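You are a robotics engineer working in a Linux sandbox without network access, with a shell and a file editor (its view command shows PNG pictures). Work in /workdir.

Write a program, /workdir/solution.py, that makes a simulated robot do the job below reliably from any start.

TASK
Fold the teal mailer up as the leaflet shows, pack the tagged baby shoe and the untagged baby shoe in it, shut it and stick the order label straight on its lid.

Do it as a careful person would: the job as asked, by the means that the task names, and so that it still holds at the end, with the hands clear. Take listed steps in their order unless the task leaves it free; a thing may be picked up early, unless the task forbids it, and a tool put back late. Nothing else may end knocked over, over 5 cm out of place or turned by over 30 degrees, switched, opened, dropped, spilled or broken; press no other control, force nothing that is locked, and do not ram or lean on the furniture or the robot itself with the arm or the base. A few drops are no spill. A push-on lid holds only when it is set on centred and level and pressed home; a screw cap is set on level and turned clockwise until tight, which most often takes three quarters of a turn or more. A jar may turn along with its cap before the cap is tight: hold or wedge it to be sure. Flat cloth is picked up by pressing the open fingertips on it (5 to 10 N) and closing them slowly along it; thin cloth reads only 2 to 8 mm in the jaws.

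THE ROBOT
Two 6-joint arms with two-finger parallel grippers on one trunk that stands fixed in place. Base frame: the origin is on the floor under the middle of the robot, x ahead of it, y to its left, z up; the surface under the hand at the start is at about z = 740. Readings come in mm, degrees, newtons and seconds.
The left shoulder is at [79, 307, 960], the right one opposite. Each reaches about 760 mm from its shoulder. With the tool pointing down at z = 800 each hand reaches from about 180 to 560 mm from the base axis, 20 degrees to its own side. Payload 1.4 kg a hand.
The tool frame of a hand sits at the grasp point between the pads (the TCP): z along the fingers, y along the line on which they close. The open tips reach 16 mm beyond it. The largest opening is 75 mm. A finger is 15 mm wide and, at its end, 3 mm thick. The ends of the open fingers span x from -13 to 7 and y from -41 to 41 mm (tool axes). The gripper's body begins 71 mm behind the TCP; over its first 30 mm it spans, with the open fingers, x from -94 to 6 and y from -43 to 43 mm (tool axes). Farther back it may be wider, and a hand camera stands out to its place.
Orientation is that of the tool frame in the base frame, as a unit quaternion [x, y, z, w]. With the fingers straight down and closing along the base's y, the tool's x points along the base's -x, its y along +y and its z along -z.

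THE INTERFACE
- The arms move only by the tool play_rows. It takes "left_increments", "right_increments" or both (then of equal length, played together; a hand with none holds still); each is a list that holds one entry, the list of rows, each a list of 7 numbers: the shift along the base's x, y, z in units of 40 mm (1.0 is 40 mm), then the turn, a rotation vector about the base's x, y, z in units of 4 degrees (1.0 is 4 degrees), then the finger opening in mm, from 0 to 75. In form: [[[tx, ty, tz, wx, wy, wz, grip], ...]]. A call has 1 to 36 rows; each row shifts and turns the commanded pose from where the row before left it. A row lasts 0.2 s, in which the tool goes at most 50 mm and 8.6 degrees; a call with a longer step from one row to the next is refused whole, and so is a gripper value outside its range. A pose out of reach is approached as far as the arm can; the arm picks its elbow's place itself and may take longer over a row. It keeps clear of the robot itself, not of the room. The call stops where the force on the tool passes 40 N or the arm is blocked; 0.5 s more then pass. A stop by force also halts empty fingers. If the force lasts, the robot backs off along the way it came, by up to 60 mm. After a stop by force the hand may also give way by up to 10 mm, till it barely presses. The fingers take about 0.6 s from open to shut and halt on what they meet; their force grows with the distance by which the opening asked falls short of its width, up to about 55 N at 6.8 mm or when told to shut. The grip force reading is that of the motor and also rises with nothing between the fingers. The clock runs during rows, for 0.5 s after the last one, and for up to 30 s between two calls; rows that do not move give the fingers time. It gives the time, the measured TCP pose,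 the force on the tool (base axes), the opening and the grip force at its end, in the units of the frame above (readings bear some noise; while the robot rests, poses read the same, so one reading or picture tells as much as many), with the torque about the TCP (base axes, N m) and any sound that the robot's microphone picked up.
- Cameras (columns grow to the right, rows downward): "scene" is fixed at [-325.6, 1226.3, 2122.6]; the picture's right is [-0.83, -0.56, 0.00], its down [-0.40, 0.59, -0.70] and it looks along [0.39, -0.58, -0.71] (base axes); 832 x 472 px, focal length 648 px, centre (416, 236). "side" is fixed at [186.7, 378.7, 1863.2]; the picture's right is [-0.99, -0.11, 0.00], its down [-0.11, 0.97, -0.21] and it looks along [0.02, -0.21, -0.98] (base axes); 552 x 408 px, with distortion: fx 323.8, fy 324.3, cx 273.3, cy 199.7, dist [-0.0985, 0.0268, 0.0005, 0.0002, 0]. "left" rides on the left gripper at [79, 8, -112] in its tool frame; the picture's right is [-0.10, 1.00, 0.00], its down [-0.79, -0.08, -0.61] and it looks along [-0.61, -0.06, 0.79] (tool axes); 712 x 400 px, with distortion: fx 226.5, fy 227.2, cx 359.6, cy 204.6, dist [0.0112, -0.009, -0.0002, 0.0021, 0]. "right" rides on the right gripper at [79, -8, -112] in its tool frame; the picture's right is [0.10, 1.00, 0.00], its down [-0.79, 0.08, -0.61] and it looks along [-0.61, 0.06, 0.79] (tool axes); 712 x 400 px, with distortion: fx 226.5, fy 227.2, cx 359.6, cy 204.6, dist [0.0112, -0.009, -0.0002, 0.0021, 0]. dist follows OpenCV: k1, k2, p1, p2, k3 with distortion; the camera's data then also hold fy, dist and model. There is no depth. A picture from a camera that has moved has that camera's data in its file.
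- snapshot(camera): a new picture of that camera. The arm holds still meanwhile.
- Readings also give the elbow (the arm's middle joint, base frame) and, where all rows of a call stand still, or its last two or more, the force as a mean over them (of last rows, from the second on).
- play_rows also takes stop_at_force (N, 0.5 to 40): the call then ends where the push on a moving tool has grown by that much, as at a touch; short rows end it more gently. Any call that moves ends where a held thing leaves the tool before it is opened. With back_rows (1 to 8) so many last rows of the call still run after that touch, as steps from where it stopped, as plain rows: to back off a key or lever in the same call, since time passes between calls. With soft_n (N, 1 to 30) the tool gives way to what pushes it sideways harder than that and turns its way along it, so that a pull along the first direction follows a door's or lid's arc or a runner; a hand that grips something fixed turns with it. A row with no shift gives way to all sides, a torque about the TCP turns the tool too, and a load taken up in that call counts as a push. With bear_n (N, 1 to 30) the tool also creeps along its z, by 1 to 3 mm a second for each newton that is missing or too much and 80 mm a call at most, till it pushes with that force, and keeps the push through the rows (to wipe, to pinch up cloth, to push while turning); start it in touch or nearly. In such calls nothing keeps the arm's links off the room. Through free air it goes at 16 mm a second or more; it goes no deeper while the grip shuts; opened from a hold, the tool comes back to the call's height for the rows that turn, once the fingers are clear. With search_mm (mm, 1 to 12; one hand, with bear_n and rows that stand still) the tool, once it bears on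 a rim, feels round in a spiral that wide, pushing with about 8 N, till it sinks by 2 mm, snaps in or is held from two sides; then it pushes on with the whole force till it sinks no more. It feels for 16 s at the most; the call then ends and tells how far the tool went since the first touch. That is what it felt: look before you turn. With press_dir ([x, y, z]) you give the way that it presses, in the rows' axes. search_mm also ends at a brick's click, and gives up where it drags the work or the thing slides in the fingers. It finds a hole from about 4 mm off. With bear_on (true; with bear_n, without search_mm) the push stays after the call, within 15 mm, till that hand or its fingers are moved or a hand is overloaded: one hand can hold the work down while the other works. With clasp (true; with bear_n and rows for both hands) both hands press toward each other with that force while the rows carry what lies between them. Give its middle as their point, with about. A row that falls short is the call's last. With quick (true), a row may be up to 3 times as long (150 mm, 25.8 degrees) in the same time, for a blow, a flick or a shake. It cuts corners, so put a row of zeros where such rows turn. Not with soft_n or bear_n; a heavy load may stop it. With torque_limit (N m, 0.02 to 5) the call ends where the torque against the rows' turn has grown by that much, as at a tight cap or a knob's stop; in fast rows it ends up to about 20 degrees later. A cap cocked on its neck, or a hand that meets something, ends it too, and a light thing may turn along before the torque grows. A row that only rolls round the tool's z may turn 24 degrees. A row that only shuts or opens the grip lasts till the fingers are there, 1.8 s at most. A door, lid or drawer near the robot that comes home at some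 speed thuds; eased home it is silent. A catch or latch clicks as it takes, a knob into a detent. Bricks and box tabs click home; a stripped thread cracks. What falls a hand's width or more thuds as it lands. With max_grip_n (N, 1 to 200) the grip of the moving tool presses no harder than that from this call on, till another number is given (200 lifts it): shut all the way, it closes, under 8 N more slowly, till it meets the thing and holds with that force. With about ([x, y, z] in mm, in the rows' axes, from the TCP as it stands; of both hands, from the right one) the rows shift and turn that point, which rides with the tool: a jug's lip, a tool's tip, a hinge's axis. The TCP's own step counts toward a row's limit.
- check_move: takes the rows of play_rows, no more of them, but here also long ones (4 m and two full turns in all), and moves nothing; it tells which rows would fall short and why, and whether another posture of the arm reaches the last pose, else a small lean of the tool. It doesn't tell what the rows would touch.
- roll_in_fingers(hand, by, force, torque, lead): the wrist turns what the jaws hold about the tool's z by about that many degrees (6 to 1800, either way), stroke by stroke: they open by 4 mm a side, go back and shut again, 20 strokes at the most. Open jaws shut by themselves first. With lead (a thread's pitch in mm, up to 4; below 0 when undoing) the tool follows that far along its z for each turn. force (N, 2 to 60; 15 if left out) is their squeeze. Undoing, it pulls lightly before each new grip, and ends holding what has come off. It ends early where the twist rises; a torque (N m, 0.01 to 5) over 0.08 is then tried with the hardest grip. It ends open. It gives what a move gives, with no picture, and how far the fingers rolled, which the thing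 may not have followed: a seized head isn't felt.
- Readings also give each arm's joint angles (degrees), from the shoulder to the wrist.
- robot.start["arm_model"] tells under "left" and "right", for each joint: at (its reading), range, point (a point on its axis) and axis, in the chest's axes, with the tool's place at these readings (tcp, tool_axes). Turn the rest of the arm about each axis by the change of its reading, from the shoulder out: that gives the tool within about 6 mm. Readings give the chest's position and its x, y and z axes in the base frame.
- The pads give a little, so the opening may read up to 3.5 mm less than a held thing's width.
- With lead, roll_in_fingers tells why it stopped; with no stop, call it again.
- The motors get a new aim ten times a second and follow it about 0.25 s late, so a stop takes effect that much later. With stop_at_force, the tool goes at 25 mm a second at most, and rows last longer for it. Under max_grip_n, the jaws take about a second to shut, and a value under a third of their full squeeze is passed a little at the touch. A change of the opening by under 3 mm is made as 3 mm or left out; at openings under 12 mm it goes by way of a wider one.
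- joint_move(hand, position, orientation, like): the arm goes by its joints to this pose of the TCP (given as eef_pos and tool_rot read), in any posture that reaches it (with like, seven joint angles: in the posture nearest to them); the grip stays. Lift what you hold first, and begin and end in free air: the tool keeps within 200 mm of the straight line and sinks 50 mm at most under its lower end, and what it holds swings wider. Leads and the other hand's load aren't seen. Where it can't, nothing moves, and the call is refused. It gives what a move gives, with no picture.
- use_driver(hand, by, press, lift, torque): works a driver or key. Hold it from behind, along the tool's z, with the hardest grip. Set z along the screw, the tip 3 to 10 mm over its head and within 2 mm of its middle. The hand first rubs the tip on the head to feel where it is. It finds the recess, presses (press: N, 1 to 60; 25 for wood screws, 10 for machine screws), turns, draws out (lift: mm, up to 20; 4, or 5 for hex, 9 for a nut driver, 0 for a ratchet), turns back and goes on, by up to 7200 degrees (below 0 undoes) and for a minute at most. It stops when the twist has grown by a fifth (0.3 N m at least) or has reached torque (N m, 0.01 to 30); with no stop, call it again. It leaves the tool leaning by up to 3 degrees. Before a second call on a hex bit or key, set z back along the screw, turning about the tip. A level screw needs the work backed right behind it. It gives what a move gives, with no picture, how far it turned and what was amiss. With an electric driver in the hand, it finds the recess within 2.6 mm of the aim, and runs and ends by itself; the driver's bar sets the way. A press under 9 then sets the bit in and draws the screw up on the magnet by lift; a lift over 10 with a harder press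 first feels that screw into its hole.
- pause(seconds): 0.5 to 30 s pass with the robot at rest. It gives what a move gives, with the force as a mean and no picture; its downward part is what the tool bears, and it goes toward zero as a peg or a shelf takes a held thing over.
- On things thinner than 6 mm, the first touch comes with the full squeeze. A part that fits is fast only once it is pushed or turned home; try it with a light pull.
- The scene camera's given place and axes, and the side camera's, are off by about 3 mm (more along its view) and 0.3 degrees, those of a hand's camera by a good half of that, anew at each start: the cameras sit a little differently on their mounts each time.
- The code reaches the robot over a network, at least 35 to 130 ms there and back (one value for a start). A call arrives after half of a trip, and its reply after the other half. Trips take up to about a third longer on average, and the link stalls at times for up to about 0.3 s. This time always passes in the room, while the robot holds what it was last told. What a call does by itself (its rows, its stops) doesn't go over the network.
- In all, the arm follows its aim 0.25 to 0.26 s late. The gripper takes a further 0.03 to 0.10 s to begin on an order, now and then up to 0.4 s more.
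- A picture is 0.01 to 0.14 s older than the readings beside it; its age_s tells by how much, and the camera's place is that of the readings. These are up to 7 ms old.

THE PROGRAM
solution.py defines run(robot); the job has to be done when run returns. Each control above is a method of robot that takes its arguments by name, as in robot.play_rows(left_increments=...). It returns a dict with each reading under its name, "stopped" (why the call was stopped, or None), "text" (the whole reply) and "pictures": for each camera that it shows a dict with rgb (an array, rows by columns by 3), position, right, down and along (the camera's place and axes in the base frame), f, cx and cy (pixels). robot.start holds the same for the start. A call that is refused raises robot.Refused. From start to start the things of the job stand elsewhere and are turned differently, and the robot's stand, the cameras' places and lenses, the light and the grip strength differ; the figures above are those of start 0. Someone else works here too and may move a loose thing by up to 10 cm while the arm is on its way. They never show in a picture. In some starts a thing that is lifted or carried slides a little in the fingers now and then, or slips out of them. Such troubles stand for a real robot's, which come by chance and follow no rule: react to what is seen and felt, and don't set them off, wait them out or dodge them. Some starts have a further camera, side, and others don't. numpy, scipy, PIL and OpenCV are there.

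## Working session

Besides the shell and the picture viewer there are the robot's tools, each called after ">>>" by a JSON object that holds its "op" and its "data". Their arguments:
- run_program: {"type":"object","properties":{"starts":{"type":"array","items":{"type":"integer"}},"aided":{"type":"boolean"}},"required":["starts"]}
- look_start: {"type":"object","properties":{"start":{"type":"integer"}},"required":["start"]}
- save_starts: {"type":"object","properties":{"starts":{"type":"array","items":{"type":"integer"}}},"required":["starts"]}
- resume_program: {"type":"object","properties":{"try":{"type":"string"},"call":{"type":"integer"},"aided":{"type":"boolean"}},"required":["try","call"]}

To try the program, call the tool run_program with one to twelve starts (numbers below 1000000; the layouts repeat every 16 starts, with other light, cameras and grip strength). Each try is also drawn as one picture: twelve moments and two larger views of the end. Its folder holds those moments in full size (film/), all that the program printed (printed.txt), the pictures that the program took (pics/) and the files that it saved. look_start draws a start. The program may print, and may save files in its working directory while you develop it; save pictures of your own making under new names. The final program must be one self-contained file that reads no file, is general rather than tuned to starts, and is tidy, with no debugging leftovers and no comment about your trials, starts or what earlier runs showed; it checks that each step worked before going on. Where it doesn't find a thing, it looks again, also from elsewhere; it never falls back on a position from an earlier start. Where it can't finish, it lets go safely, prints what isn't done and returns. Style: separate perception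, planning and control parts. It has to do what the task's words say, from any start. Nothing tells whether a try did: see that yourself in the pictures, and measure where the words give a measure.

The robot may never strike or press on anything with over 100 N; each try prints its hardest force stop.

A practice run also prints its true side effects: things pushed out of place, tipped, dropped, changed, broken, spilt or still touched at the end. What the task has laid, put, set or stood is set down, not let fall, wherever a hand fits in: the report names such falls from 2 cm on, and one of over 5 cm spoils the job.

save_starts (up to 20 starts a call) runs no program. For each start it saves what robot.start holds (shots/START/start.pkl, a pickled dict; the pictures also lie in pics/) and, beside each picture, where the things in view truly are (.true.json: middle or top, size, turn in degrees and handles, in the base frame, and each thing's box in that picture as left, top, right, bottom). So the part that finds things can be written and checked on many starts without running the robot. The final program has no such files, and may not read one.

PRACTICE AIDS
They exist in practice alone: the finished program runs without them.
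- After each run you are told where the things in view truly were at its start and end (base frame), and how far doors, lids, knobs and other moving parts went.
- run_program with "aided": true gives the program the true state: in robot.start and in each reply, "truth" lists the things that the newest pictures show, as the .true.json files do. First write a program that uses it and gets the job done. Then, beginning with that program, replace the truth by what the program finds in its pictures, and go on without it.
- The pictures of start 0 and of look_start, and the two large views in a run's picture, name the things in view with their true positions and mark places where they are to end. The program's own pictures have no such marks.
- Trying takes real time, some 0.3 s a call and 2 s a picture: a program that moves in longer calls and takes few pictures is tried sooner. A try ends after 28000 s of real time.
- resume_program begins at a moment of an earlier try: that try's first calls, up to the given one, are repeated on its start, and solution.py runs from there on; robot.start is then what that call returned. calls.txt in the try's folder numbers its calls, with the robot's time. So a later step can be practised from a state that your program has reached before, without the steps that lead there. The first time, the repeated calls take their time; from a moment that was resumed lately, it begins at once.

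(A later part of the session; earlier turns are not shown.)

```bash
cd /workdir && cat src/a_geometry.py src/b_mailer.py
```

```text
"""Folds a card mailer, packs two baby shoes in it, shuts it and labels it.

The parts, in order: geometry, models of the things, perception, planning, control, the job.
"""

import contextlib
import copy
import itertools
import re

import cv2
import numpy as np
from scipy.optimize import least_squares
from scipy.spatial.transform import Rotation

# =============================================================================
# Geometry (mm and degrees; poses are 4 x 4 matrices)
# =============================================================================

X, Y, Z = np.eye(3)
HANDS = ("left", "right")
SIDE = {"left": 1, "right": -1}
OTHER = {"left": "right", "right": "left"}
TABLE_Z = 740.0


class Failed(Exception):
    """A step could not be done."""


def unit(v):
    v = np.asarray(v, float)
    return v / np.linalg.norm(v, axis=-1, keepdims=True)


def cosd(angle):
    return np.cos(np.radians(angle))


def sind(angle):
    return np.sin(np.radians(angle))


def wrap(angle):
    return (angle + 180.0) % 360.0 - 180.0


def pose(rotation=np.eye(3), position=(0, 0, 0)):
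    matrix = np.eye(4)
    matrix[:3, :3] = rotation
    matrix[:3, 3] = position
    return matrix


def shift(x=0.0, y=0.0, z=0.0):
    return pose(position=(x, y, z))


def spin(vector):
    """Rotation matrix of a rotation vector in degrees."""
    return cv2.Rodrigues(np.radians(np.asarray(vector, float)))[0]


def spin_vector(rotation):
    return np.degrees(Rotation.from_matrix(rotation).as_rotvec())


def turn(axis, angle, about=(0, 0, 0)):
    rotation = spin(np.asarray(axis, float) * angle)
    return pose(rotation, np.asarray(about) - rotation @ about)


def invert(matrix):
    return pose(matrix[:3, :3].T, -matrix[:3, :3].T @ matrix[:3, 3])


def apply(matrix, points):
    return np.asarray(points, float) @ matrix[:3, :3].T + matrix[:3, 3]


def planar(x, y, yaw):
    """Frame lying on the table."""
    return shift(x, y, TABLE_Z) @ turn(Z, yaw)


def heading(matrix):
    return np.degrees(np.arctan2(matrix[1, 0], matrix[0, 0]))


def gap(a, b):
    """Distance and angle between two poses."""
    return (np.linalg.norm(a[:3, 3] - b[:3, 3]),
            np.linalg.norm(spin_vector(b[:3, :3] @ a[:3, :3].T)))


def blend(a, b, t):
    rotation = spin(t * spin_vector(b[:3, :3] @ a[:3, :3].T)) @ a[:3, :3]
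    return pose(rotation, a[:3, 3] + t * (b[:3, 3] - a[:3, 3]))


def place(rotation, tool_point, target):
    """Tool pose of this rotation that puts a point of the tool on the target."""
    return pose(rotation, np.asarray(target, float) - rotation @ tool_point)


def facing(z, x):
    """Rotation with this z axis and its x axis as near as may be to the given one."""
    z = unit(z)
    x = unit(np.asarray(x, float) - z * (z @ x))
    return np.array([x, np.cross(z, x), z]).T


def rectangle(x0, x1, y0, y1):
    return np.array([[x0, y0], [x1, y0], [x1, y1], [x0, y1]], float)


def raised(points, z=0.0):
    return np.c_[points, np.full(len(points), z)]


class Blocks:
    """Oriented boxes, each given as (frame, lowest corner, highest corner)."""

    def __init__(self, boxes):
        self.inverses = np.array([invert(frame) for frame, _, _ in boxes])
        self.low, self.high = (np.array([box[k] for box in boxes], float)[:, None] for k in (1, 2))

    def distance(self, points):
        """Distance of each point from the nearest box, negative inside it."""
        local = points @ self.inverses[:, :3, :3].transpose(0, 2, 1) + self.inverses[:, None, :3, 3]
        outside = np.maximum(self.low - local, local - self.high)
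        return (np.linalg.norm(np.maximum(outside, 0), axis=2) + np.minimum(outside.max(2), 0)).min(0)

    def clearance(self, spheres):
        return (self.distance(spheres[:, :3]) - spheres[:, 3]).min()


# =============================================================================
# Arm kinematics
# =============================================================================

DOWN = np.diag([-1.0, 1.0, -1.0])
TIP = np.array([0.0, 0.0, 16.0])
JOINT_RANGE = np.array([[-148, 173], [-88, 118], [22, 175], [-88, 88], [2, 178], [-118, 118.0]])
UPPER_ARM = 264.0
FOREARM = np.array([245.0, 0.0, 60.0])
WRIST = 74.0
WRIST_IN_TOOL = np.array([-44.0, 0.0, -166.3])


def arm_root(hand):
    return np.array([60.0, 300.0 * SIDE[hand], 960.0])


def chain(hand, q):
    """Tool pose, and the places of shoulder, elbow and the two wrist joints."""
    side = SIDE[hand]
    swing = spin(Z * -side * q[0])
    shoulder = arm_root(hand) + swing @ (20.0, 0, 0)
    elbow = shoulder + swing @ spin(Y * q[1]) @ (0, 0, UPPER_ARM)
    wrist = elbow + swing @ spin(Y * (q[1] + q[2] - 90)) @ FOREARM
    pitched = swing @ spin(Y * (q[1] + q[2] + q[3] - 180))
    cross = wrist - pitched @ (0, 0, WRIST)
    rotation = pitched @ spin(X * side * (q[4] - 90)) @ spin(Z * side * q[5]) @ DOWN
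    return pose(rotation, cross - rotation @ WRIST_IN_TOOL), np.array([shoulder, elbow, wrist, cross])


def forward(hand, q):
    return chain(hand, q)[0]


def inverse(hand, tool):
    """Joint angles for a tool pose; a pose beyond reach gives a straight elbow."""
    side = SIDE[hand]
    cross = apply(tool, WRIST_IN_TOOL) - arm_root(hand)
    azimuth = np.degrees(np.arctan2(cross[1], cross[0]))
    m = spin(Z * -azimuth) @ tool[:3, :3] @ DOWN
    lean = np.degrees(np.arcsin(np.clip(-m[1, 2], -1, 1)))
    pitch = np.degrees(np.arctan2(m[0, 2], m[2, 2]))
    roll = np.degrees(np.arctan2(m[1, 0], m[1, 1]))
    out = np.hypot(cross[0], cross[1]) - 20 + WRIST * sind(pitch)
    up = cross[2] + WRIST * cosd(pitch)
    forearm = np.linalg.norm(FOREARM)
    bend = np.arccos(np.clip((out**2 + up**2 - UPPER_ARM**2 - forearm**2) / (2 * UPPER_ARM * forearm), -1, 1))
    shoulder = np.degrees(np.arctan2(out, up)
                          - np.arctan2(forearm * np.sin(bend), UPPER_ARM + forearm * np.cos(bend)))
    elbow = np.degrees(bend + np.arctan2(FOREARM[2], FOREARM[0]))
    return np.array([-side * azimuth, shoulder, elbow, pitch + 180 - shoulder - elbow,
                     90 + side * lean, side * roll])


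def joint_torque(hand, q, point, force):
    """Torques (N m) with which the joints make a point of the tool exert a force."""
    tool, (shoulder, elbow, wrist, cross) = chain(hand, q)
    side = SIDE[hand]
    swing = spin(Z * -side * q[0])
    pitched = swing @ spin(Y * (q[1] + q[2] + q[3] - 180))
    axes = np.array([-side * Z, *[swing[:, 1]] * 3, side * pitched[:, 0], -side * tool[:3, 2]])
    levers = apply(tool, point) - np.array([arm_root(hand), shoulder, elbow, wrist, cross, cross])
    return np.cross(axes, levers) @ force / 1000


def joint_margin(q):
    return min((q - JOINT_RANGE[:, 0]).min(), (JOINT_RANGE[:, 1] - q).min())


def gravity_torque(hand, q):
    """Rough torque (N m) of the arm's own weight on each joint."""
    tool, joints = chain(hand, q)
    swing = spin(Z * -SIDE[hand] * q[0])
    out = joints @ swing[:, 0]
    grip = apply(tool, (-44, 0, -100))
    masses = np.array([1.3, 1.0, 0.5, 1.0])
    places = np.array([out[:2].mean(), out[1:3].mean(), out[3], grip @ swing[:, 0]])
    pitching = [masses[i:] @ (places[i:] - out[i]) for i in range(3)]
    leaning = -SIDE[hand] * (grip - joints[3]) @ swing[:, 1] * cosd(q[1] + q[2] + q[3] - 180)
    return 0.00981 * np.array([0, *pitching, leaning, 0])


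def beads(a, b, radius, count):
    """Spheres (x, y, z, radius) along a line."""
    return np.c_[np.linspace(a, b, count), np.broadcast_to(radius, count)]


_FINGER = np.vstack([beads((3, 2, 13), (-3, 11, -60), np.linspace(3, 12, 8), 8),
                     beads((-5, 2, 13), (-74, 11, -60), np.linspace(3, 12, 10), 10),
                     beads((-20, 8, -40), (-35, 8, -40), 9, 2), beads((-20, 11, -60), (-56, 11, -60), 12, 3),
                     [[2, 22, -61, 5]]])
_PALM = np.vstack([beads((-78, y, -86), (-10, y, -86), 20, 4) for y in (-27, 0, 27)]
                  + [beads((2, -38, -64), (2, 38, -64), 4, 2)])
_MOTOR = beads((-44, 0, -120), (-44, 0, -175), 33, 3)
_STALK = np.vstack([beads((0, 0, -125), (65, 0, -125), 15, 4), [[88, 0, -124, 24]]])

# The parts among an arm's spheres.
_ENDS = np.cumsum([0, len(_FINGER), len(_FINGER), len(_PALM), len(_MOTOR), len(_STALK), 3, 5, 4])
*FINGERS, PALM, MOTOR, STALK, WRIST_JOINTS, LOWER_LINK, UPPER_LINK = map(slice, _ENDS, _ENDS[1:])
HAND, BELOW_ELBOW = slice(WRIST_JOINTS.stop), slice(LOWER_LINK.stop)


def arm_spheres(hand, q, opening):
    """Spheres that cover an arm, from the fingers to the shoulder."""
    tool, (shoulder, elbow, wrist, cross) = chain(hand, q)
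    local = np.vstack([(_FINGER + (0, opening / 2, 0, 0)) * (1, sign, 1, 1) for sign in (1, -1)]
                      + [_PALM, _MOTOR, _STALK])
    swing = spin(Z * -SIDE[hand] * q[0])
    ahead = np.cross(swing[:, 1], unit(wrist - cross))
    crook = elbow + swing @ spin(Y * (q[1] + q[2] - 90)) @ (50, 0, FOREARM[2])
    return np.vstack([carried(tool, local),
                      [[*(cross + reach * ahead), 37] for reach in (45, 72)], [[*wrist, 50]],
                      beads(crook, wrist, 38, 5), beads(elbow, shoulder, 48, 4)])


def carried(frame, spheres):
    return np.c_[apply(frame, spheres[:, :3]), spheres[:, 3]]


def clearance(a, b):
    """Smallest gap between two sets of spheres."""
    return (np.linalg.norm(a[:, None, :3] - b[:, :3], axis=2) - a[:, 3:] - b[:, 3]).min()


def own_gap(spheres):
    """Gap between a hand and its own upper arm."""
    return clearance(spheres[:STALK.stop], spheres[UPPER_LINK])


class ArmModel:
    """Maps motor readings to the true poses of a hand and its camera.

    Its parameters: the joints' offsets, their sag under load, and errors in the camera's mount and the arm's."""

    PLAY = np.array([0.18, 0.06, 0.03, 0.08, 0.08, 0.08])
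    PRIOR = np.array([0.0] * 6 + [0.05, 0.05, 0.3, 0.3] + [0.0] * 12)
    SPREAD = np.array([0.3, 1, 1, 4, 4, 4] + [0.03, 0.05, 0.2, 0.2] + [2] * 3 + [0.2] * 3 + [12, 12, 6, 1, 1, 1])

    def __init__(self, hand, mount):
        self.hand, self.mount = hand, mount
        self.finger_shift = np.zeros(3)
        self.adopt(self.PRIOR)

    def adopt(self, params):
        self.params = params
        self.true_mount = pose(spin(params[13:16]) @ self.mount[:3, :3], self.mount[:3, 3] + params[10:13])
        self.root = shift(*params[16:19]) @ turn(params[19:22], 1, arm_root(self.hand))
        return self

    def joint_error(self, torque, lag=0.0):
        return self.params[:6] + np.r_[0, self.params[6:10], 0] * torque + self.PLAY * np.tanh(lag / 0.2)

    def camera(self, posture):
        q, torque, lag = posture
        return self.root @ forward(self.hand, q + self.joint_error(torque, lag)) @ self.true_mount

    def camera_in_tool(self):
        return shift(*self.finger_shift) @ self.mount

    def tool(self, posture):
        return self.camera(posture) @ invert(self.camera_in_tool())

    def tool_at(self, q):
        return self.tool((q, gravity_torque(self.hand, q), 0.0))

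    def joints(self, tool):
        """Motor angles at which the fingers truly take this pose."""
        q = inverse(self.hand, invert(self.root) @ tool @ self.camera_in_tool() @ invert(self.true_mount))
        return q - self.joint_error(gravity_torque(self.hand, q - self.params[:6]))

    def reach(self, tool):
        """The same within the joints' ranges: at a limit the fingertips keep their place and the hand leans."""
        low, high = JOINT_RANGE.T + [[2], [-2]]
        q = self.joints(tool)
        for _ in range(12):
            if joint_margin(q) > 1.5:
                break
            q = self.joints(place(self.tool_at(np.clip(q, low, high))[:3, :3], TIP, apply(tool, TIP)))
        return np.clip(q, low, high)

    def spheres(self, q, opening):
        """Spheres that cover the arm at these motor angles."""
        return carried(self.root, arm_spheres(self.hand, q + self.params[:6], opening))


# =============================================================================
# The things
# =============================================================================

# The mailer's frame lies at the middle of its base, x to its right, y toward the lid.
CARD = 1.7
WALL_Y, WALL_H = 62.0, 58.1
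SIDE_X, TOP_X, INNER_X, INNER_END = 85.9, 143.9, 148.6, 205.5
EAR_X, EAR_END = 83.3, 140.8
LID_Y, TUCK_Y, TUCK_END = 120.1, 241.8, 294.8
WING_X, WING_END = 77.4, 127.5

_FRONT = [(0, -108.8), (4.5, -109.7), (8.2, -112.2), (10.6, -115.8), (11.5, -120.1), (EAR_X, -120.1)]
_EAR = [(EAR_X, 118.9), (117, 116.4), (EAR_END, 103.1), (EAR_END, 64.0)]
_INNER = [(INNER_X, -59.7), (INNER_END, -56.9), (INNER_END, 56.9), (INNER_X, 59.7)]
_WING = [(80, 121.5), (95.6, 129.5), (107.6, 141.3), (118.9, 158.1), (WING_END, 175.3), (WING_END, 220),
         (WING_X, 237.8)]
_TUCK = [(73.4, TUCK_Y), (73.4, 273), (71, 283), (64.4, 290.9), (53, TUCK_END), (0, TUCK_END)]


def mirrored(half):
    """A symmetric outline from its right half, counter-clockwise."""
    half = np.array(half, float)
    return np.vstack([half, (half * (-1, 1))[::-1][half[::-1, 0] > 0]])


BLANK_OUTLINE = mirrored(_FRONT + [(x, -y) for x, y in _EAR] + [(TOP_X, -WALL_Y)] + _INNER + [(TOP_X, WALL_Y)]
                         + _EAR[::-1] + _WING + _TUCK)


def _panels():
    """Name -> (parent, a point on the crease, the way the flat panel runs from it, corners)."""
    panels = {
        "base": (None, (0, 0), (0, 0), mirrored([(SIDE_X, -WALL_Y), (SIDE_X, WALL_Y)])),
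        "front": ("base", (0, -WALL_Y), (0, -1), mirrored(_FRONT + [(EAR_X, -WALL_Y)])),
        "back": ("base", (0, WALL_Y), (0, 1), mirrored([(EAR_X, WALL_Y), (EAR_X, LID_Y)])),
        "lid": ("back", (0, LID_Y), (0, 1), mirrored([(WING_X, LID_Y), (WING_X, TUCK_Y)])),
        "tuck": ("lid", (0, TUCK_Y), (0, 1), mirrored(_TUCK))}
    ear = np.array(_EAR + [(EAR_X, 64.0)])
    halves = {
        "front ear": ("front", EAR_X, (ear * (1, -1))),
        "back ear": ("back", EAR_X, ear[::-1]),
        "outer": ("base", SIDE_X, [(SIDE_X, -WALL_Y), (TOP_X, -WALL_Y), (TOP_X, WALL_Y), (SIDE_X, WALL_Y)]),
        "top": ("outer", TOP_X, [(TOP_X, -60.0), (INNER_X, -59.7), (INNER_X, 59.7), (TOP_X, 60.0)]),
        "inner": ("top", INNER_X, _INNER),
        "wing": ("lid", WING_X, [(WING_X, 121.5)] + _WING)}
    for hand in HANDS:
        sign = -SIDE[hand]
        for name, (parent, x, corners) in halves.items():
            parent = parent if parent in panels else f"{hand} {parent}"
            panels[f"{hand} {name}"] = (parent, (sign * x, 0), (sign, 0), (np.array(corners) * (sign, 1))[::sign])
    return panels


PANELS = _panels()
PANEL_CORNERS = [raised(panel[3], CARD / 2) for panel in PANELS.values()]


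class Mailer:
    """Where the mailer lies and how far each of its creases is folded."""

    def __init__(self, frame, folds=None):
        self.frame = frame
        self.folds = dict.fromkeys(PANELS, 0.0) | (folds or {})

    def with_folds(self, folds):
        return Mailer(self.frame, self.folds | folds)

    def frames(self):
        """For each panel the pose that takes its place in the flat blank to the room."""
        frames = {None: self.frame}
        for name, (parent, crease, run, _) in PANELS.items():
            frames[name] = frames[parent] @ turn((run[1], -run[0], 0), self.folds[name], (*crease, CARD / 2))
        return np.array([frames[name] for name in PANELS])

    def polygons(self):
        return [apply(frame, corners) for frame, corners in zip(self.frames(), PANEL_CORNERS)]

    def boxes(self):
        return [(frame, corners.min(0) - Z, corners.max(0) + Z) for frame, corners in zip(self.frames(), PANEL_CORNERS)]

    def moved_to(self, frame):
        return Mailer(frame, self.folds)


SHOE_LENGTH, SHOE_WIDTH, SHOE_HEIGHT = 111.0, 41.0, 41.0

# The label's frame lies at its middle, y along its long side, away from the end that overhangs the feeder.
LABEL_WIDTH, LABEL_LENGTH, LABEL_ON_LID = 60.0, 85.0, (19.0, 0.0)
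FEEDER_HEIGHT = 75.0
FEEDER_TOP = rectangle(-60, 60, -18, 100)
LEAFLET_LEAN = 25.0


def shoe_box(frame):
    half = np.array([SHOE_LENGTH, SHOE_WIDTH]) / 2
    return frame, (*-half, 0), (*half, SHOE_HEIGHT)


class Room:
    """What stands on the table, and where the table ends; until that is seen, anything may stand anywhere."""

    def __init__(self, outline=None, leaflet_foot=640.0, label=None, shoes=()):
        self.outline, self.leaflet_foot, self.label, self.shoes = outline, leaflet_foot, label, list(shoes)

    def support(self, point):
        """How far a point lies inside the table's edge."""
        return cv2.pointPolygonTest(self.outline, (float(point[0]), float(point[1])), True)

    def fixtures(self):
        leaflet = (shift(self.leaflet_foot, 0, TABLE_Z) @ turn(Y, LEAFLET_LEAN), (0, -900, -50), (300, 900, 380))
        if self.label is None:
            return [leaflet, (shift(z=TABLE_Z), (0, -2000, 0), (2000, 2000, FEEDER_HEIGHT + 20))]
        return [leaflet, (self.label, (*FEEDER_TOP[0], -FEEDER_HEIGHT), (*FEEDER_TOP[2], 0)),
                (self.label, (-LABEL_WIDTH / 2, -LABEL_LENGTH / 2, -2), (LABEL_WIDTH / 2, 0, 3))]

    def shoe_boxes(self, without=None):
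        return [shoe_box(frame) for frame in self.shoes if frame is not without]
```

```bash
cd /workdir && cat src/d_recipes.py
```

```text
# =============================================================================
# Planning: the moves of each step, in the mailer's frame
# =============================================================================

class Way:
    """A waypoint: tool pose, finger opening, and the force (N) that a point of the tool is to exert."""

    def __init__(self, tool, opening, push=(0, 0, 0), point=TIP):
        self.tool, self.opening = tool, opening
        self.push, self.point = np.asarray(push, float), np.asarray(point, float)

    def on(self, frame):
        return Way(frame @ self.tool, self.opening, frame[:3, :3] @ self.push, self.point)

    def lifted(self, height):
        return Way(shift(z=height) @ self.tool, self.opening)

    def opened(self, opening):
        return Way(self.tool, opening, self.push, self.point)


def attitude(inward=0.0, ahead=0.0, yaw=0.0):
    """Tool rotation on a bench: fingers down and closing along x, turned by yaw, then pointed inward and ahead."""
    return spin((ahead, inward, 0)) @ spin(Z * yaw) @ facing(-Z, -Y)


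class Bench:
    """A hand's own axes at the mailer: x toward its side, y away from the robot; the left hand's are mirrored."""

    def __init__(self, hand, lid_side=None):
        self.hand = hand
        self.axes = spin(Z * -90 * SIDE.get(lid_side, 0)) @ np.diag([-SIDE[hand], 1, 1])
        self.mirror = np.array([1, -SIDE[hand], 1])

    def way(self, rotation, point, target, opening, push=(0, 0, 0)):
        """The waypoint that puts a point of the tool on a target."""
        point = self.mirror * point
        return Way(place(self.axes @ rotation * self.mirror, point, self.axes @ target), opening,
                   self.axes @ push, point)

    def locate(self, tool, point):
        return apply(tool, self.mirror * point) @ self.axes


def ray(angle, run=X):
    """Direction of a panel that is folded up by this angle."""
    return run * cosd(angle) + Z * sind(angle)


def crease_moment(angle, stiffness):
    """Moment (N mm) that folds a fresh crease so far."""
    return stiffness * min(angle, 0.45 * angle + 5.5)


def by(hand, ways):
    """Ways paired with their hand. Each move lists its telling ways so, for choosing where to make it."""
    return [(hand, way) for way in ways]


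class Press:
    """Closed fingers that bear straight down on a spot."""

    def __init__(self, bench, rotation, spot, force, height=CARD):
        self.hand, self.spot = bench.hand, bench.axes @ (*spot, height)
        touch = bench.way(rotation, TIP, (*spot, height), 0)
        self.hover = touch.lifted(45)
        self.landing = [touch.lifted(3)] + [Way(touch.tool, 0, -f * Z) for f in (1, 3, 6, force)]

    def braced(self, push):
        """The press, leaning against a push of the other hand."""
        return Way(self.landing[-1].tool, 0, self.landing[-1].push - push)

    def ways(self):
        return by(self.hand, self.landing[-1:])


class Flap:
    """A flat panel that one finger of the open jaws takes up by its edge."""

    OPENING = 40.0

    def __init__(self, name, bench, holder, hinge, run, length, stiffness, rotation=attitude(), leans=(10, 30)):
        self.name, self.bench, self.hand, self.holder = name, bench, bench.hand, holder
        self.hinge, self.run = np.array([*hinge, 0.0]), np.array([*run, 0.0])
        self.length, self.stiffness, self.rotation, self.leans = length, stiffness, rotation, leans
        self.edge = bench.axes @ (self.hinge + length * self.run)
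        self.inward = bench.axes @ -self.run
        self.grip = 3.0 + 0.9 * max(stiffness, 1.7)
        self.hover = self.way(length + 9, 0).lifted(60)

    def finger(self, opening=OPENING, above=0.0):
        """The point of the outer finger that touches the card."""
        corner = np.clip(-20 * self.rotation[2, 0], -5, 5)
        return np.array([corner, np.sign(self.rotation[:, 1] @ self.run) * opening / 2, TIP[2] - above])

    def way(self, radius, angle, radial=0.0, across=0.0, rise=0.0, above=0.0, opening=OPENING, down=0.0):
        """The finger at a radius and angle about the crease, pushing toward the crease and across the card."""
        lean = spin(np.cross(Z, self.run) * (self.leans[0] + rise * (self.leans[1] - self.leans[0])))
        target = self.hinge + radius * ray(angle, self.run) - down * Z
        push = across * ray(angle + 90, self.run) - radial * ray(angle, self.run)
        return self.bench.way(lean @ self.rotation, self.finger(opening, above), target, opening, push)

    def polar(self, tool):
        """Radius and angle of the finger about the crease."""
        offset = self.bench.locate(tool, self.finger()) - self.hinge
        return np.hypot(offset @ self.run, offset[2]), np.degrees(np.arctan2(offset[2], offset @ self.run))

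    def landing(self, overhangs):
        """Down beside the edge: on the table, or just below the card where that overhangs the table."""
        if overhangs:
            return [self.way(self.length + 7, 0, down=6)]
        return [self.way(self.length + 7, 0, across=-force) for force in (1, 2.5, 5)]

    def catching(self, overhangs):
        if overhangs:
            return [self.way(self.length, 0, self.grip, down=6)]
        return [self.way(self.length, 0, self.grip + 3, -5), self.way(self.length, 0, self.grip, -1)]

    def lifting(self, radius, top):
        return [self.way(radius, angle, self.grip * np.interp(angle, (40, 80), (1, 0.8)),
                         crease_moment(angle, self.stiffness) / self.length)
                for angle in np.linspace(0, top, int(top / 8) + 2)]

    def leaving(self, radius, top):
        clear = self.way(radius + 14, top - 10)
        return [self.way(radius + 2, top), self.way(radius + 12, top - 10), clear.on(shift(*(-25 * self.inward)))]

    def ways(self):
        return self.holder.ways() + by(self.hand, [self.hover, *self.landing(False)[:1], *self.lifting(self.length, 60)[::4]])


class FoldedFlap(Flap):
    """A flap that is folded far over, so that it springs back to about upright."""

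    def __init__(self, *flap, last, press, rest, **options):
        super().__init__(*flap, **options)
        self.last, self.press, self.rest = last, press, rest

    def behind(self, angle):
        """The finger beside the raised edge, which is to meet it a little above the tip."""
        above = min(12.0, self.length * sind(angle) - 3)
        return self.way(self.length, angle, above=above).on(shift(*(-12 * self.inward))), above

    def sweeping(self, start):
        """From behind the raised flap over to its last angle."""
        above, radius = self.behind(start)[1], self.length - 13
        ways = [self.way(self.length, angle, np.interp(angle, (25, 55, 85), (self.grip - 1, 2, 0)),
                         crease_moment(angle, self.stiffness) / self.length, (angle - start) / 130,
                         np.interp(angle, (start, 85), (above, 12)))
                for angle in np.linspace(start, 85, 5)]
        ways += [self.way(radius, angle, 0, crease_moment(angle, self.stiffness) / radius + extra,
                          min(1, (angle - start) / 130), opening=np.interp(angle, (100, 140), (40, 22)))
                 for angle, extra in [(angle, 0) for angle in np.linspace(100, self.last, 4)] + [(self.last, self.press)]]
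        return ways

    def returning(self):
        radius = self.length - 13
        return [self.way(radius, self.last - 10, rise=1, opening=22), self.way(radius + 4, 120, rise=0.6, opening=34),
                self.way(radius + 8, 70, rise=0.3), self.way(radius + 8, 70, rise=0.3).lifted(70)]

    def ways(self):
        return super().ways() + by(self.hand, self.sweeping(29)[::2] + self.returning()[-1:])


def first_folds(lid_side):
    """Front wall, far wing, near wing and tuck flap of a blank whose lid points to that side."""
    lid, front = Bench(lid_side, lid_side), Bench(OTHER[lid_side], lid_side)
    on_base, on_lid = Press(lid, attitude(40), (30, -30), 20), Press(front, attitude(45), (-155, -10), 14)
    wings = [FoldedFlap(f"{side} wing", lid, on_lid, (195, sign * WING_X), (0, sign), WING_END - WING_X, 2.0,
                        attitude(20, 0, 90), leans=(9, 9), last=175, press=6, rest=93)
             for side, sign in ((OTHER[lid_side], 1), (lid_side, -1))]
    return [FoldedFlap("front", front, on_base, (WALL_Y, -30), (1, 0), WALL_H, 3.0, last=152, press=2.5, rest=77),
            *wings,
            FoldedFlap("tuck", lid, on_lid, (TUCK_Y, -10), (1, 0), TUCK_END - TUCK_Y, 3.0, last=172, press=2, rest=91)]


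class BackWall:
    """The hand pinches the near wing and steers the lid so that it folds the back wall."""

    OVER = ((8, -8), (20, -20), (35, -35), (50, -48), (70, -62), (90, -75), (110, -88), (125, -100), (140, -112),
            (150, -121))
    BACK = ((130, -108, 0.65), (105, -85, 0.35), (82, -64, 0))
    RESULT = {"back": 63, "lid": -65}

    def __init__(self, lid_side):
        self.hand, self.bench = lid_side, Bench(lid_side, lid_side)
        self.holder = Press(Bench(OTHER[lid_side], lid_side), attitude(22), (20, -10), 20)

    def way(self, wall, lid, share=1.0, opening=0.0):
        target = (WALL_Y, -77, CARD / 2) + WALL_H * ray(wall) + 92 * ray(wall + lid) + 33 * ray(wall + lid + 90)
        force = share * (crease_moment(wall, 3) + crease_moment(-lid, 3) + 20) / WALL_H
        return self.bench.way(attitude(36 - wall - lid, 0, 90), np.zeros(3), target, opening, force * ray(wall + 90))

    def folding(self, start):
        return [self.way(wall, lid) for wall, lid in self.OVER if wall > start]

    def returning(self):
        return [self.way(*stage) for stage in self.BACK]

    def ways(self):
        return self.holder.ways() + by(self.hand, self.folding(0)[::2] + self.returning())


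class Ear:
    """The hand pinches an ear from above and twists it inward."""

    def __init__(self, hand, wall):
        self.hand, self.bench, self.wall, self.name = hand, Bench(hand), wall, f"{hand} {wall} ear"
        self.holder = Press(Bench(OTHER[hand]), attitude(25), (175, -20), 14)
        self.sign, self.radius, self.height, self.tilt, self.first, self.lean = {
            "front": (-1, 34, 44, 0, 20, 12), "back": (1, 48, 46, 10, 0, 8)}[wall]

    def way(self, angle, opening=0.0, aside=0.0):
        up, along = ear_axes(self.sign, self.lean, angle)
        target = (EAR_X, self.sign * (WALL_Y + aside), CARD / 2) + self.height * up + self.radius * along
        rotation = facing(-up * cosd(self.tilt) - along * sind(self.tilt), along * self.sign)
        return self.bench.way(rotation, np.zeros(3), target, opening)

    def astride(self, wall_angle, ear_angle):
        """The open jaws about the ear as it stands."""
        angle = max(self.first, ear_angle)
        aside = 40 * (cosd(wall_angle) - sind(self.lean)) + self.radius * sind(angle - ear_angle + 2)
        return self.way(angle, 50, 0.6 * aside), self.way(angle)

    def twisting(self, start):
        return [self.way(angle) for angle in np.linspace(max(self.first, start), 150, 8)[1:]]

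    def returning(self):
        return [self.way(angle) for angle in (126, 102, 78)]

    def ways(self):
        return self.holder.ways() + by(self.hand, [self.astride(70, -5)[0].lifted(30), *self.twisting(0)[::2]])


def ear_axes(sign, lean, angle):
    """Directions of an ear's crease and of the ear itself, on a wall that leans outward."""
    inward = np.array([0, -sign * cosd(lean), sind(lean)])
    return ray(90 - lean, sign * Y), X * cosd(angle) + inward * sind(angle)


def on_inner_wall(outer, rolled, radius, y):
    """A point of the inner wall, for the outer wall's angle and that of each of the two creases above it."""
    return ((SIDE_X, y, CARD / 2) + (TOP_X - SIDE_X) * ray(outer) + (INNER_X - TOP_X) * ray(outer + rolled)
            + radius * ray(outer + 2 * rolled))


class OuterWall(Flap):
    """The side panel is taken up by its edge, pinched, and pulled upright once, so that it stays half raised."""

    Y_AT = -8.0

    def __init__(self, hand):
        holder = {"right": Press(Bench("left"), attitude(30, 0, 90), (25, -5), 16),
                  "left": Press(Bench("right"), attitude(15), (25, -30), 16)}[hand]
        super().__init__(f"{hand} outer", Bench(hand), holder, (146.2, self.Y_AT), (1, 0), INNER_END - 146.2, 1.2)
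        self.result = {f"{hand} outer": 38, f"{hand} top": 10, f"{hand} inner": 15}

    def astride(self, target, opening, lean=10.0, push=(0, 0, 0)):
        return self.bench.way(attitude(lean), (0, -opening / 2, 0), target, opening, push)

    def reaching(self):
        return [self.astride((213, self.Y_AT, 45), 45), self.astride((211, self.Y_AT, 24), 45)]

    def gathering(self):
        return [self.astride(on_inner_wall(outer, rolled, 57, self.Y_AT), opening, lean,
                             force * ray(outer + 2 * rolled + 90))
                for outer, rolled, opening, lean, force in
                ((0, 12, 45, 10, 0), (5, 20, 45, 10, 0.4), (14, 27, 32, 6, 0.6), (25, 31, 16, 3, 0.6))]

    def pinch(self, outer, rolled, share=1.0):
        return self.bench.way(attitude(90 - outer - 2 * rolled), np.zeros(3),
                              on_inner_wall(outer, rolled, 57, self.Y_AT), 0,
                              share * crease_moment(outer, 2) / WALL_H * ray(outer + 90))

    def raising(self):
        return [self.pinch(*stage) for stage in ((40, 24), (55, 17), (70, 11), (86, 5), (65, 8, 0.5), (42, 12, 0))]

    def ways(self):
        return super().ways() + by(self.hand, self.reaching() + self.raising()[::2])


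class Uprights:
    """One hand holds the front wall upright; the other draws the back wall up by its ear, then bears on both ears."""

    FINGER = (0, -39, 16)

    def __init__(self, hand):
        self.hand, self.helper = hand, OTHER[hand]

    def pinch(self, height=28.0, opening=0.0, force=0.0):
        return Bench(self.hand).way(attitude(30, 0, 90), TIP, (45, -WALL_Y, height), opening, -force * Z)

    def on_ear(self, lean, push=(0, 0, 0), inward=0.0, ahead=-2.0):
        up, along = ear_axes(1, lean, 79)
        target = (EAR_X - inward, WALL_Y, CARD / 2) + 55.2 * up + 23 * along
        return Bench(self.helper).way(attitude(18, ahead, 90), self.FINGER, target, 75, push)

    def drawing(self, lean):
        return [self.on_ear(lean).lifted(3), self.on_ear(lean, -Z), self.on_ear(lean - 1, (-0.4, -0.5, -2.5), 1),
                self.on_ear(lean - 5, (-1, -1, -3.5), 4), self.on_ear(12, (-1, -0.8, -4), 4)]

    def bearing(self, tool):
        """The rest of the way, with a sideways push that corrects the finger's drift so far."""
        aside = -1 + np.clip(0.2 * (83.5 - Bench(self.helper).locate(tool, self.FINGER)[0]), -1.5, 1.5)
        last = self.on_ear(-1, (aside, 0, -9), 4, 0)
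        return [self.on_ear(6, (aside, -0.6, -4), 4), self.on_ear(0, (aside, -0.3, -5), 4, 0),
                Way(last.tool, 75, last.push)]

    def ways(self):
        return by(self.hand, [self.pinch()]) + by(self.helper, [self.on_ear(30), self.on_ear(0)])


class InnerWall:
    """One finger pushes the side upright, both roll the inner wall down, clamp it and push its tabs home."""

    Y_AT = -20.0

    def __init__(self, hand, first):
        self.name, self.hand, self.bench = f"{hand} inner", hand, Bench(hand)
        self.uprights = Uprights(hand) if first else None
        self.holder = None if first else Press(Bench(OTHER[hand]), attitude(20, 12), (26, -25), 14)
        self.result = {f"{hand} outer": 90, f"{hand} top": 88, f"{hand} inner": 92, "front": 90, "back": 91,
                       f"{hand} front ear": 90, f"{hand} back ear": 90}
        self.hover = self.inner_finger((190, self.Y_AT, 125), 30, 0)

    def inner_finger(self, target, lean, opening, push=(0, 0, 0)):
        return self.bench.way(attitude(lean), (0, opening / 2 + 3, 16), target, opening, push)

    def outer_finger(self, height, lean, opening, down=0.0, inward=1.0):
        return self.bench.way(attitude(lean, np.interp(lean, (0, 20), (12, 0))), (0, -max(opening, 6) / 2, 16),
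                              (86.8, self.Y_AT, height), opening, (-inward, 0, -down))

    def reaching(self):
        return [self.inner_finger((185, self.Y_AT, 66), 35, 0)]

    def raising(self, rolled_already=0.0):
        stages = ((33, 12, 38, 5, 0), (45, 17, 44, 20, 0.3), (58, 19, 50, 38, 0.5), (70, 20, 55, 48, 0.7),
                  (80, 21, 55, 48, 1), (90, 21, 55, 48, 1.2))
        return [self.inner_finger(on_inner_wall(outer, max(rolled, rolled_already), 39, self.Y_AT), lean, opening,
                                  force * ray(outer + 2 * rolled + 90))
                for outer, rolled, lean, opening, force in stages]

    def rolling(self):
        return [self.outer_finger(*stage) for stage in ((50, 38, 48, 1, 1.2), (49, 18, 44, 2, 1.2),
                                                        (42, 4, 39, 2.5, 1.2), (28, 0, 31, 2.5, 1.2), (15, 0, 22, 2))]

    def clamp(self, down=0.0):
        return self.outer_finger(14, 0, 0, down)

    def astride(self, height, opening):
        return self.bench.way(attitude(0, 12), TIP, (EAR_X, self.Y_AT - max(0, height - 13) / 12, height), opening)

    def ways(self):
        ways = by(self.hand, self.reaching() + self.raising()[::2] + self.rolling()[::2])
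        return ways + (self.uprights or self.holder).ways()


EARS = [Ear(hand, wall) for hand in ("right", "left") for wall in ("front", "back")]
OUTER_WALLS = [OuterWall("right"), OuterWall("left")]
INNER_WALLS = [InnerWall("right", first=True), InnerWall("left", first=False)]

BOX_HEIGHT = 61.0
LABEL_PLACE = shift(*LABEL_ON_LID, BOX_HEIGHT)


class Lid:
    """One hand's closed fingers bring the lid over; the other steadies the box, then guides the tuck flap in."""

    RESULT = {"lid": 90, "tuck": 90, "left wing": 90, "right wing": 90}

    def __init__(self, hand):
        self.hand, self.helper = hand, OTHER[hand]

    @staticmethod
    def on_lid(ajar, along, above, x):
        return (x, WALL_Y, 59) + along * ray(ajar, -Y) + above * ray(ajar + 90, -Y)

    def pinch(self, height=47.0, opening=0.0, force=0.0, x=40.0, y=-WALL_Y):
        return Bench(self.helper).way(attitude(60, 0, 90), TIP, (x, y, height), opening, (0, force / 4, -force))

    def unpinching(self):
        return [self.pinch(70, 14, x=62), self.pinch(72, 0, x=65, y=-100)]

    def push(self, ajar, slant=None, share=1.0, off=0.0, aside=0.0):
        """The fingers on the lid when it is so far ajar; they push at a slant from straight down."""
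        slant = ajar if slant is None else slant
        along, x = np.interp(ajar, (60, 100), (68, 76)), np.interp(ajar, (100, 150), (15, 35))
        force = share * 3 * (8 + 0.45 * max(0, 147 - ajar)) / along / cosd(ajar - slant)
        above = 1.5 + off + max(0, -cosd(ajar)) * (0.6 * (WING_X - x) + 3)
        rotation = attitude(np.interp(ajar, (50, 88), (45, 68)), np.interp(ajar, (110, 150), (0, 12)))
        return Bench(self.hand).way(rotation, (5, 0, 16), self.on_lid(ajar, along, above, x + aside), 0,
                                    -force * ray(slant + 90, -Y))

    def raising(self, start):
        stages = ((140,), (125,), (110,), (92, 75), (86, 60), (78, 45), (72, 36))
        return [self.push(start)] + [self.push(*stage) for stage in stages if stage[0] < start]

    def lowering(self):
        return [self.push(58, 22), self.push(48, 14)]

    def guide(self, ajar, fold, radius, force=0.0, off=0.0):
        """The helper's fingers on the outside of the tuck flap."""
        outward = ray(ajar - fold + 90, -Y)
        target = self.on_lid(ajar, TUCK_Y - LID_Y, 0, -5) + radius * ray(ajar - fold, -Y) + (4 + off) * outward
        return Bench(self.helper).way(attitude(45, 10, 90), TIP, target, 0, -force * outward)

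    def tucking(self):
        """The ways of both hands."""
        guides = ((46, 91, 36), (44, 102, 36, 0.9), (42, 112, 36, 1.6), (34, 112, 36, 1.6), (26, 112, 36, 1.6),
                  (18, 108, 27, 1.6), (18, 100, 22, 0, 30))
        pushes = ((48, 14), (44, 25), (42, 35), (34, 30), (26, 26), (15, 18, 1.4), (12, 0, 1.4))
        return {self.helper: [self.guide(*stage) for stage in guides],
                self.hand: [self.push(*stage) for stage in pushes]}

    def closing(self):
        return [self.push(6, 0, 1.5), self.push(0, 0, 1.5), self.push(0, 0, 3)]

    def ways(self):
        return (by(self.hand, [self.push(154, share=0, off=14, aside=100), *self.raising(154)[::2], self.push(0)])
                + by(self.helper, [self.pinch(), self.unpinching()[-1], self.guide(46, 91, 36, off=25)]))


class LabelGrip:
    """A pinch on the label's free end; its ways lie in the label's frame."""

    PITCH, DEPTH, HANG = 35.0, 34.0, 41.0
    FREE = LABEL_LENGTH / 2 + DEPTH

    def __init__(self, hand, skew, camera_side):
        self.hand, self.helper, self.skew, self.camera_side = hand, OTHER[hand], skew, camera_side

    def way(self, y, z, opening, pitch=PITCH, by_lower_finger=False):
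        rotation = spin(ray(90 - pitch, Y) * self.skew) @ facing(ray(-pitch, Y), X * self.camera_side)
        lower = -np.sign(rotation[:, 1] @ (Y + Z)) * opening / 2 * by_lower_finger
        return Way(place(rotation, TIP + lower * Y, (0, y, z)), opening)

    def hover(self):
        return self.way(-70, 8, 24)

    def pinch(self):
        return self.way(-self.DEPTH, 2, 24)

    def peeling(self):
        return [self.way(-28, 24, 0), self.way(-15, 55, 0), self.way(-15, 75, 0)]

    def label_in_tool(self):
        """Frame of the label as it hangs from the fingers."""
        return invert(self.way(0, 0, 0).tool) @ turn(X, -self.HANG) @ shift(y=self.DEPTH)

    def load(self):
        """Spheres that cover the label, in the tool's frame."""
        return np.c_[apply(self.label_in_tool(), raised(rectangle(-22, 22, 0, 35))), np.full(4, 8.0)]

    def laying(self):
        """The label's far end meets the lid first and stays put while the rest is let down."""
        return [self.way(LABEL_LENGTH / 2 - self.FREE * cosd(angle), self.FREE * sind(angle), 0)
                for angle in (self.HANG, 33, 25, 16, 9)]

    def unsticking(self):
        """The jaws open and tip up, which peels the glue off the lower finger."""
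        y = 2 - self.DEPTH
        return ([self.way(y, 10, 0)] + [self.way(y, 8, 16, by_lower_finger=True)] * 2
                + [self.way(y + 2, 4, 16, 55, True), self.way(y + 2, 4, 10, 70, True)])

    def withdrawing(self):
        y = 2 - self.DEPTH
        return [self.way(y - 30, 4, 10, 70, True), self.way(y - 30, 50, 10, 60)]

    def press(self, x, y, force):
        """The helper bears on a spot of the label's place on the lid; its way lies in the mailer's frame."""
        spot = (-SIDE[self.helper] * (LABEL_ON_LID[0] + x), LABEL_ON_LID[1] + y)
        return Press(Bench(self.helper), attitude(55, -20, 60), spot, force, BOX_HEIGHT)

    def steadying(self):
        return self.press(SIDE[self.hand] * (LABEL_WIDTH / 2 + 22), -6, 6)

    def ways(self):
        return (by(self.hand, [way.on(LABEL_PLACE) for way in self.laying()[::4] + self.withdrawing()])
                + by(self.helper, [self.press(20, 35, 0).hover, self.press(20, -35, 0).hover, self.steadying().hover]))
```

```bash
cd /workdir && cat src/e_control.py
```

```text
# =============================================================================
# Control
# =============================================================================

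def pushing_torque(hand, way):
    """Joint torques for a push, lessened where the soft joints would trail the command too far."""
    q = inverse(hand, way.tool)
    torque = joint_torque(hand, q, way.point, way.push)
    lead = gap(forward(hand, q), forward(hand, q + torque / Arm.STIFFNESS))[0]
    return torque * min(1.0, Arm.LONGEST_LEAD / (lead + 1e-6))


class Arm:
    """What is known of one arm: its model, its readings and what it was last told."""

    FRICTION = np.array([0.3, 0.4, 0.35, 0.38, 0.44, 0.38])
    FRICTION_PER_LOAD = np.array([0.04, 0.055, 0.06, 0.15, 0.25, 0.15])
    STIFFNESS = np.radians([80.0, 80.0, 80.0, 10.0, 10.0, 10.0])
    LONGEST_LEAD = 92.0

    def __init__(self, hand, start):
        self.hand = hand
        self.reading = start
        tool = pose(np.array(start["arm_model"][hand]["tool_axes"]).T, start[hand + "_eef_pos"])
        self.model = ArmModel(hand, invert(tool) @ Picture(hand, start["pictures"][hand], {}).pose)
        self.opening = min(75.0, self.width)
        self.rebase()

    def read_pose(self):
        return pose(Rotation.from_quat(self.reading[self.hand + "_tool_rot"]).as_matrix(),
                    self.reading[self.hand + "_eef_pos"])

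    def posture(self):
        q = inverse(self.hand, self.read_pose())
        return q, gravity_torque(self.hand, q), q - inverse(self.hand, self.command)

    @property
    def tool(self):
        """Where the fingers truly are."""
        return self.model.tool(self.posture())

    @property
    def goal(self):
        """Where the fingers were last sent."""
        return self.model.tool_at(self.aim)

    @property
    def width(self):
        return self.reading[self.hand + "_width"]

    @property
    def force(self):
        return np.array(self.reading[self.hand + "_force"])

    def command_for(self, q, opening, torque):
        """Commanded pose that sends the joints to q with this torque, their friction made up for."""
        self.slack = np.clip(self.slack + (q - self.aim) / 0.2, -1, 1)
        self.trim = self.trim * np.exp(-np.abs(q - self.aim) / 8)
        self.aim, self.opening, self.torque = q, opening, torque
        friction = self.FRICTION + self.FRICTION_PER_LOAD * np.abs(torque - gravity_torque(self.hand, q))
        wanted = q + friction * self.slack + self.trim + torque / self.STIFFNESS
        return forward(self.hand, np.clip(wanted, JOINT_RANGE[:, 0] + 0.5, JOINT_RANGE[:, 1] - 0.5))

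    def row_to(self, command):
        step = (command[:3, 3] - self.command[:3, 3]) / 40
        twist = spin_vector(command[:3, :3] @ self.command[:3, :3].T) / 4
        self.command = command
        return [float(v) for v in (*step, *twist, np.clip(self.opening, 0, 75))]

    def rebase(self):
        """After a stop the robot's command is where the arm stands."""
        self.command = self.read_pose()
        self.aim = self.posture()[0]
        self.trim, self.slack, self.torque = np.zeros((3, 6))


class Rig:
    """Both arms: moves through true poses, and pictures with true camera poses."""

    def __init__(self, robot):
        self.robot = robot
        self.arms = {hand: Arm(hand, robot.start) for hand in HANDS}
        self.models = {hand: arm.model for hand, arm in self.arms.items()}
        self.gains = {}
        self.clicks = 0

    def __getitem__(self, hand):
        return self.arms[hand]

    def take(self, reply):
        for arm in self.arms.values():
            arm.reading = reply
        self.clicks += str(reply.get("heard", "")).count("click")
        return reply

    def develop(self, camera, reply):
        picture = Picture(camera, reply["pictures"][camera],
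                          {hand: (arm.posture(), arm.width) for hand, arm in self.arms.items()})
        picture.register(self.models)
        gain = self.gains[camera] if camera in self.gains else white_balance(picture)
        if gain is not None:
            picture.gain = gain
        return picture

    def snapshot(self, camera):
        return self.develop(camera, self.robot.snapshot(camera=camera))

    def play(self, tracks, **options):
        """Plays lists of (joint angles, opening, torque), one per hand.

        Any stop relaxes both arms, so the idle one is told its push again. A card that slides
        out from between the jaws is no reason to stop: the rest of the track is played."""
        idle = {hand: [(arm.aim, arm.opening, arm.torque)] for hand, arm in self.arms.items()
                if hand not in tracks and arm.torque.any()}
        rows, steps = {hand: [] for hand in tracks}, []
        for index, step in enumerate(zip(*tracks.values())):
            legs = {hand: (self[hand].command, self[hand].command_for(*aim)) for hand, aim in zip(tracks, step)}
            count = int(np.ceil((np.array([gap(*leg) for leg in legs.values()]) / (49.0, 8.5)).max() + 1e-9))
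            for hand, leg in legs.items():
                rows[hand] += [self[hand].row_to(blend(*leg, (i + 1) / count)) for i in range(count)]
            steps += [index] * count
        for first in range(0, len(steps), 36):
            batch = {hand + "_increments": [rows[hand][first:first + 36]] for hand in rows}
            reply = self.take(self.robot.play_rows(**batch, **options))
            if reply["stopped"] or "out of reach" in reply["text"]:
                for hand in HANDS if reply["stopped"] else tracks:
                    self[hand].rebase()
                row = re.search(r"row (\d+).*held thing", reply["stopped"] or "")
                if not row:
                    raise Failed(f"a move was cut short ({reply['stopped'] or 'out of reach'})")
                if idle:
                    self.play(idle)
                done = steps[min(first + int(row.group(1)), len(steps) - 1)]
                return self.play({hand: track[done:] for hand, track in tracks.items()}, **options)

    def move(self, legs, **options):
        """Plays legs, each a speed (mm/s) and a list of waypoints for each hand; the hands keep in step."""
        tracks = {hand: [] for hand in legs[0][1]}
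        last = {hand: (self[hand].goal, self[hand].opening, self[hand].torque) for hand in tracks}
        for speed, paths in legs:
            for ways in zip(*paths.values()):
                ends = {hand: (way.tool, way.opening, pushing_torque(hand, way)) for hand, way in zip(paths, ways)}
                gaps = np.array([(*gap(last[hand][0], ends[hand][0]),
                                  np.abs((ends[hand][2] - last[hand][2]) / Arm.STIFFNESS).max())
                                 for hand in paths]).max(axis=0)
                count = int(max(1, np.ceil(gaps / (0.2 * speed, min(6.0, 0.08 * speed), 1.5)).max()))
                for hand, t in itertools.product(paths, np.arange(1, count + 1) / count):
                    tool = blend(last[hand][0], ends[hand][0], t)
                    q = self.models[hand].reach(tool)
                    if np.dot(gap(tool, self.models[hand].tool_at(q)), (1, 1)) > 25:
                        raise Failed(f"the {hand} hand cannot reach where it is needed")
                    tracks[hand].append((q, *(a + t * (b - a) for a, b in zip(last[hand][1:], ends[hand][1:]))))
                last = ends
        self.play(tracks, **options)

    def grip(self, hand, opening, rows=3, **options):
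        self.play({hand: [(self[hand].aim, opening, self[hand].torque)] * rows}, **options)
        return self[hand].width

    def settle(self, *hands, within=1.5, tries=3):
        """Trims the commands of free hands until they rest where they were sent."""
        for _ in range(tries):
            off = [self[hand] for hand in hands if gap(self[hand].tool, self[hand].goal)[0] > within]
            if not off:
                break
            for arm in off:
                error = arm.aim - arm.posture()[0]
                behind = error * arm.slack > 0
                arm.trim = np.clip(arm.trim + np.where(behind, 0.9, 0.3) * error, -2.0, 2.0)
                arm.slack = np.where(np.abs(error) > 0.12, np.sign(error), arm.slack)
            self.play({arm.hand: [(arm.aim, arm.opening, arm.torque)] for arm in off})


NO_LOAD = np.zeros((0, 4))


class Worker:
    """The robot together with what it knows of the mailer and the room."""

    def __init__(self, robot):
        self.rig = Rig(robot)
        self.mailer, self.room = None, Room()
        self.presses = {}

    def obstacles(self):
        return Blocks([TABLE] + STAND + self.room.fixtures() + self.room.shoe_boxes()
                      + (self.mailer.boxes() if self.mailer else []))

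    def here(self, hand):
        return Way(self.rig[hand].goal, self.rig[hand].opening)

    def in_mailer(self, hand):
        """Where a hand truly is, in the mailer's frame."""
        return invert(self.mailer.frame) @ self.rig[hand].tool

    def go(self, hand, *legs, frame=np.eye(4), **options):
        """Follows legs, each a speed and the waypoints, which lie in the given frame."""
        self.rig.move([(speed, {hand: [way.on(frame) for way in ways]}) for speed, *ways in legs], **options)

    def work(self, hand, *legs, **options):
        self.go(hand, *legs, frame=self.mailer.frame, **options)

    def travel(self, hand, way, load=NO_LOAD):
        """Goes to a waypoint through free air; the other hand makes way if it is idle."""
        if self.rig[hand].torque.any():
            self.go(hand, (100, self.here(hand)), (60, self.here(hand).lifted(12)))
        self.presses.pop(hand, None)
        other = self.rig[OTHER[hand]]

        def plan():
            return plan_travel(self.rig.models[hand], self.here(hand), way, self.obstacles(),
                               spheres_at(other.hand, self.here(other.hand)), load)

        steps, gap_to_other = plan()
        if gap_to_other < 20 and not other.torque.any() and not self.is_resting(other.hand):
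            self.rest(other.hand, make_way=False)
            steps, gap_to_other = plan()
        if gap_to_other < -3:
            raise Failed("the arms are in each other's way")
        self.rig.play({hand: [(q, opening, np.zeros(6)) for q, opening in steps]})

    def is_resting(self, hand):
        return gap(self.rig[hand].goal, rest_way(hand).tool)[0] < 30

    def rest(self, hand, make_way=True):
        if self.is_resting(hand):
            return
        if make_way:
            return self.travel(hand, rest_way(hand))
        steps, _ = plan_travel(self.rig.models[hand], self.here(hand), rest_way(hand), self.obstacles(),
                               spheres_at(OTHER[hand], self.here(OTHER[hand])), NO_LOAD)
        self.rig.play({hand: [(q, opening, np.zeros(6)) for q, opening in steps]})

    def look(self, *hands, doubtful=None):
        """Brings the mailer's model up to date from the hands' cameras; gives how far the mailer had moved."""
        tracker = MailerTracker([self.rig.snapshot(hand) for hand in hands])
        before, doubtful = self.mailer, doubtful or {}
        found = tracker.fit(before, doubtful)
        if not tracker.explains(*found):
            found = max(found, tracker.fit(tracker.find_again(before), doubtful), key=lambda fit: tracker.score(fit[0]))
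        if not tracker.explains(*found):
            raise Failed("the mailer does not look as it should")
        self.mailer = found[0]
        return np.dot(gap(before.frame, self.mailer.frame), (1, 2))

    def expect(self, folds):
        self.mailer = self.mailer.with_folds(folds)

    def approach(self, hand, way, holder=None, doubtful=None):
        """Brings a hand to a waypoint at the mailer and the holder down on it, and looks whether it has moved."""
        self.travel(hand, way.on(self.mailer.frame))
        lands = holder is not None and not np.array_equal(self.presses.get(holder.hand), holder.spot)
        if lands:
            self.travel(holder.hand, holder.hover.on(self.mailer.frame))
        if self.look(hand, *[OTHER[hand]] * lands, doubtful=doubtful) > 25:
            raise Failed("the mailer was not where it had been")
        if lands:
            self.bear_down(holder)
            self.look(hand)

    def bear_down(self, press):
        self.work(press.hand, (100, press.landing[0].lifted(15)), (40, *press.landing))
        self.presses[press.hand] = press.spot

    def let_go(self):
        """Both hands relax, open a little and rise clear."""
        for hand in sorted(HANDS, key=lambda hand: self.rig[hand].torque.any()):
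            arm = self.rig[hand]
            try:
                self.rig.play({hand: [(arm.posture()[0], min(75.0, arm.width + 14), np.zeros(6))] * 3}, max_grip_n=200)
                self.rest(hand)
            except Failed as trouble:
                print(f"The {hand} hand could not withdraw: {trouble}.")
        self.presses.clear()
```

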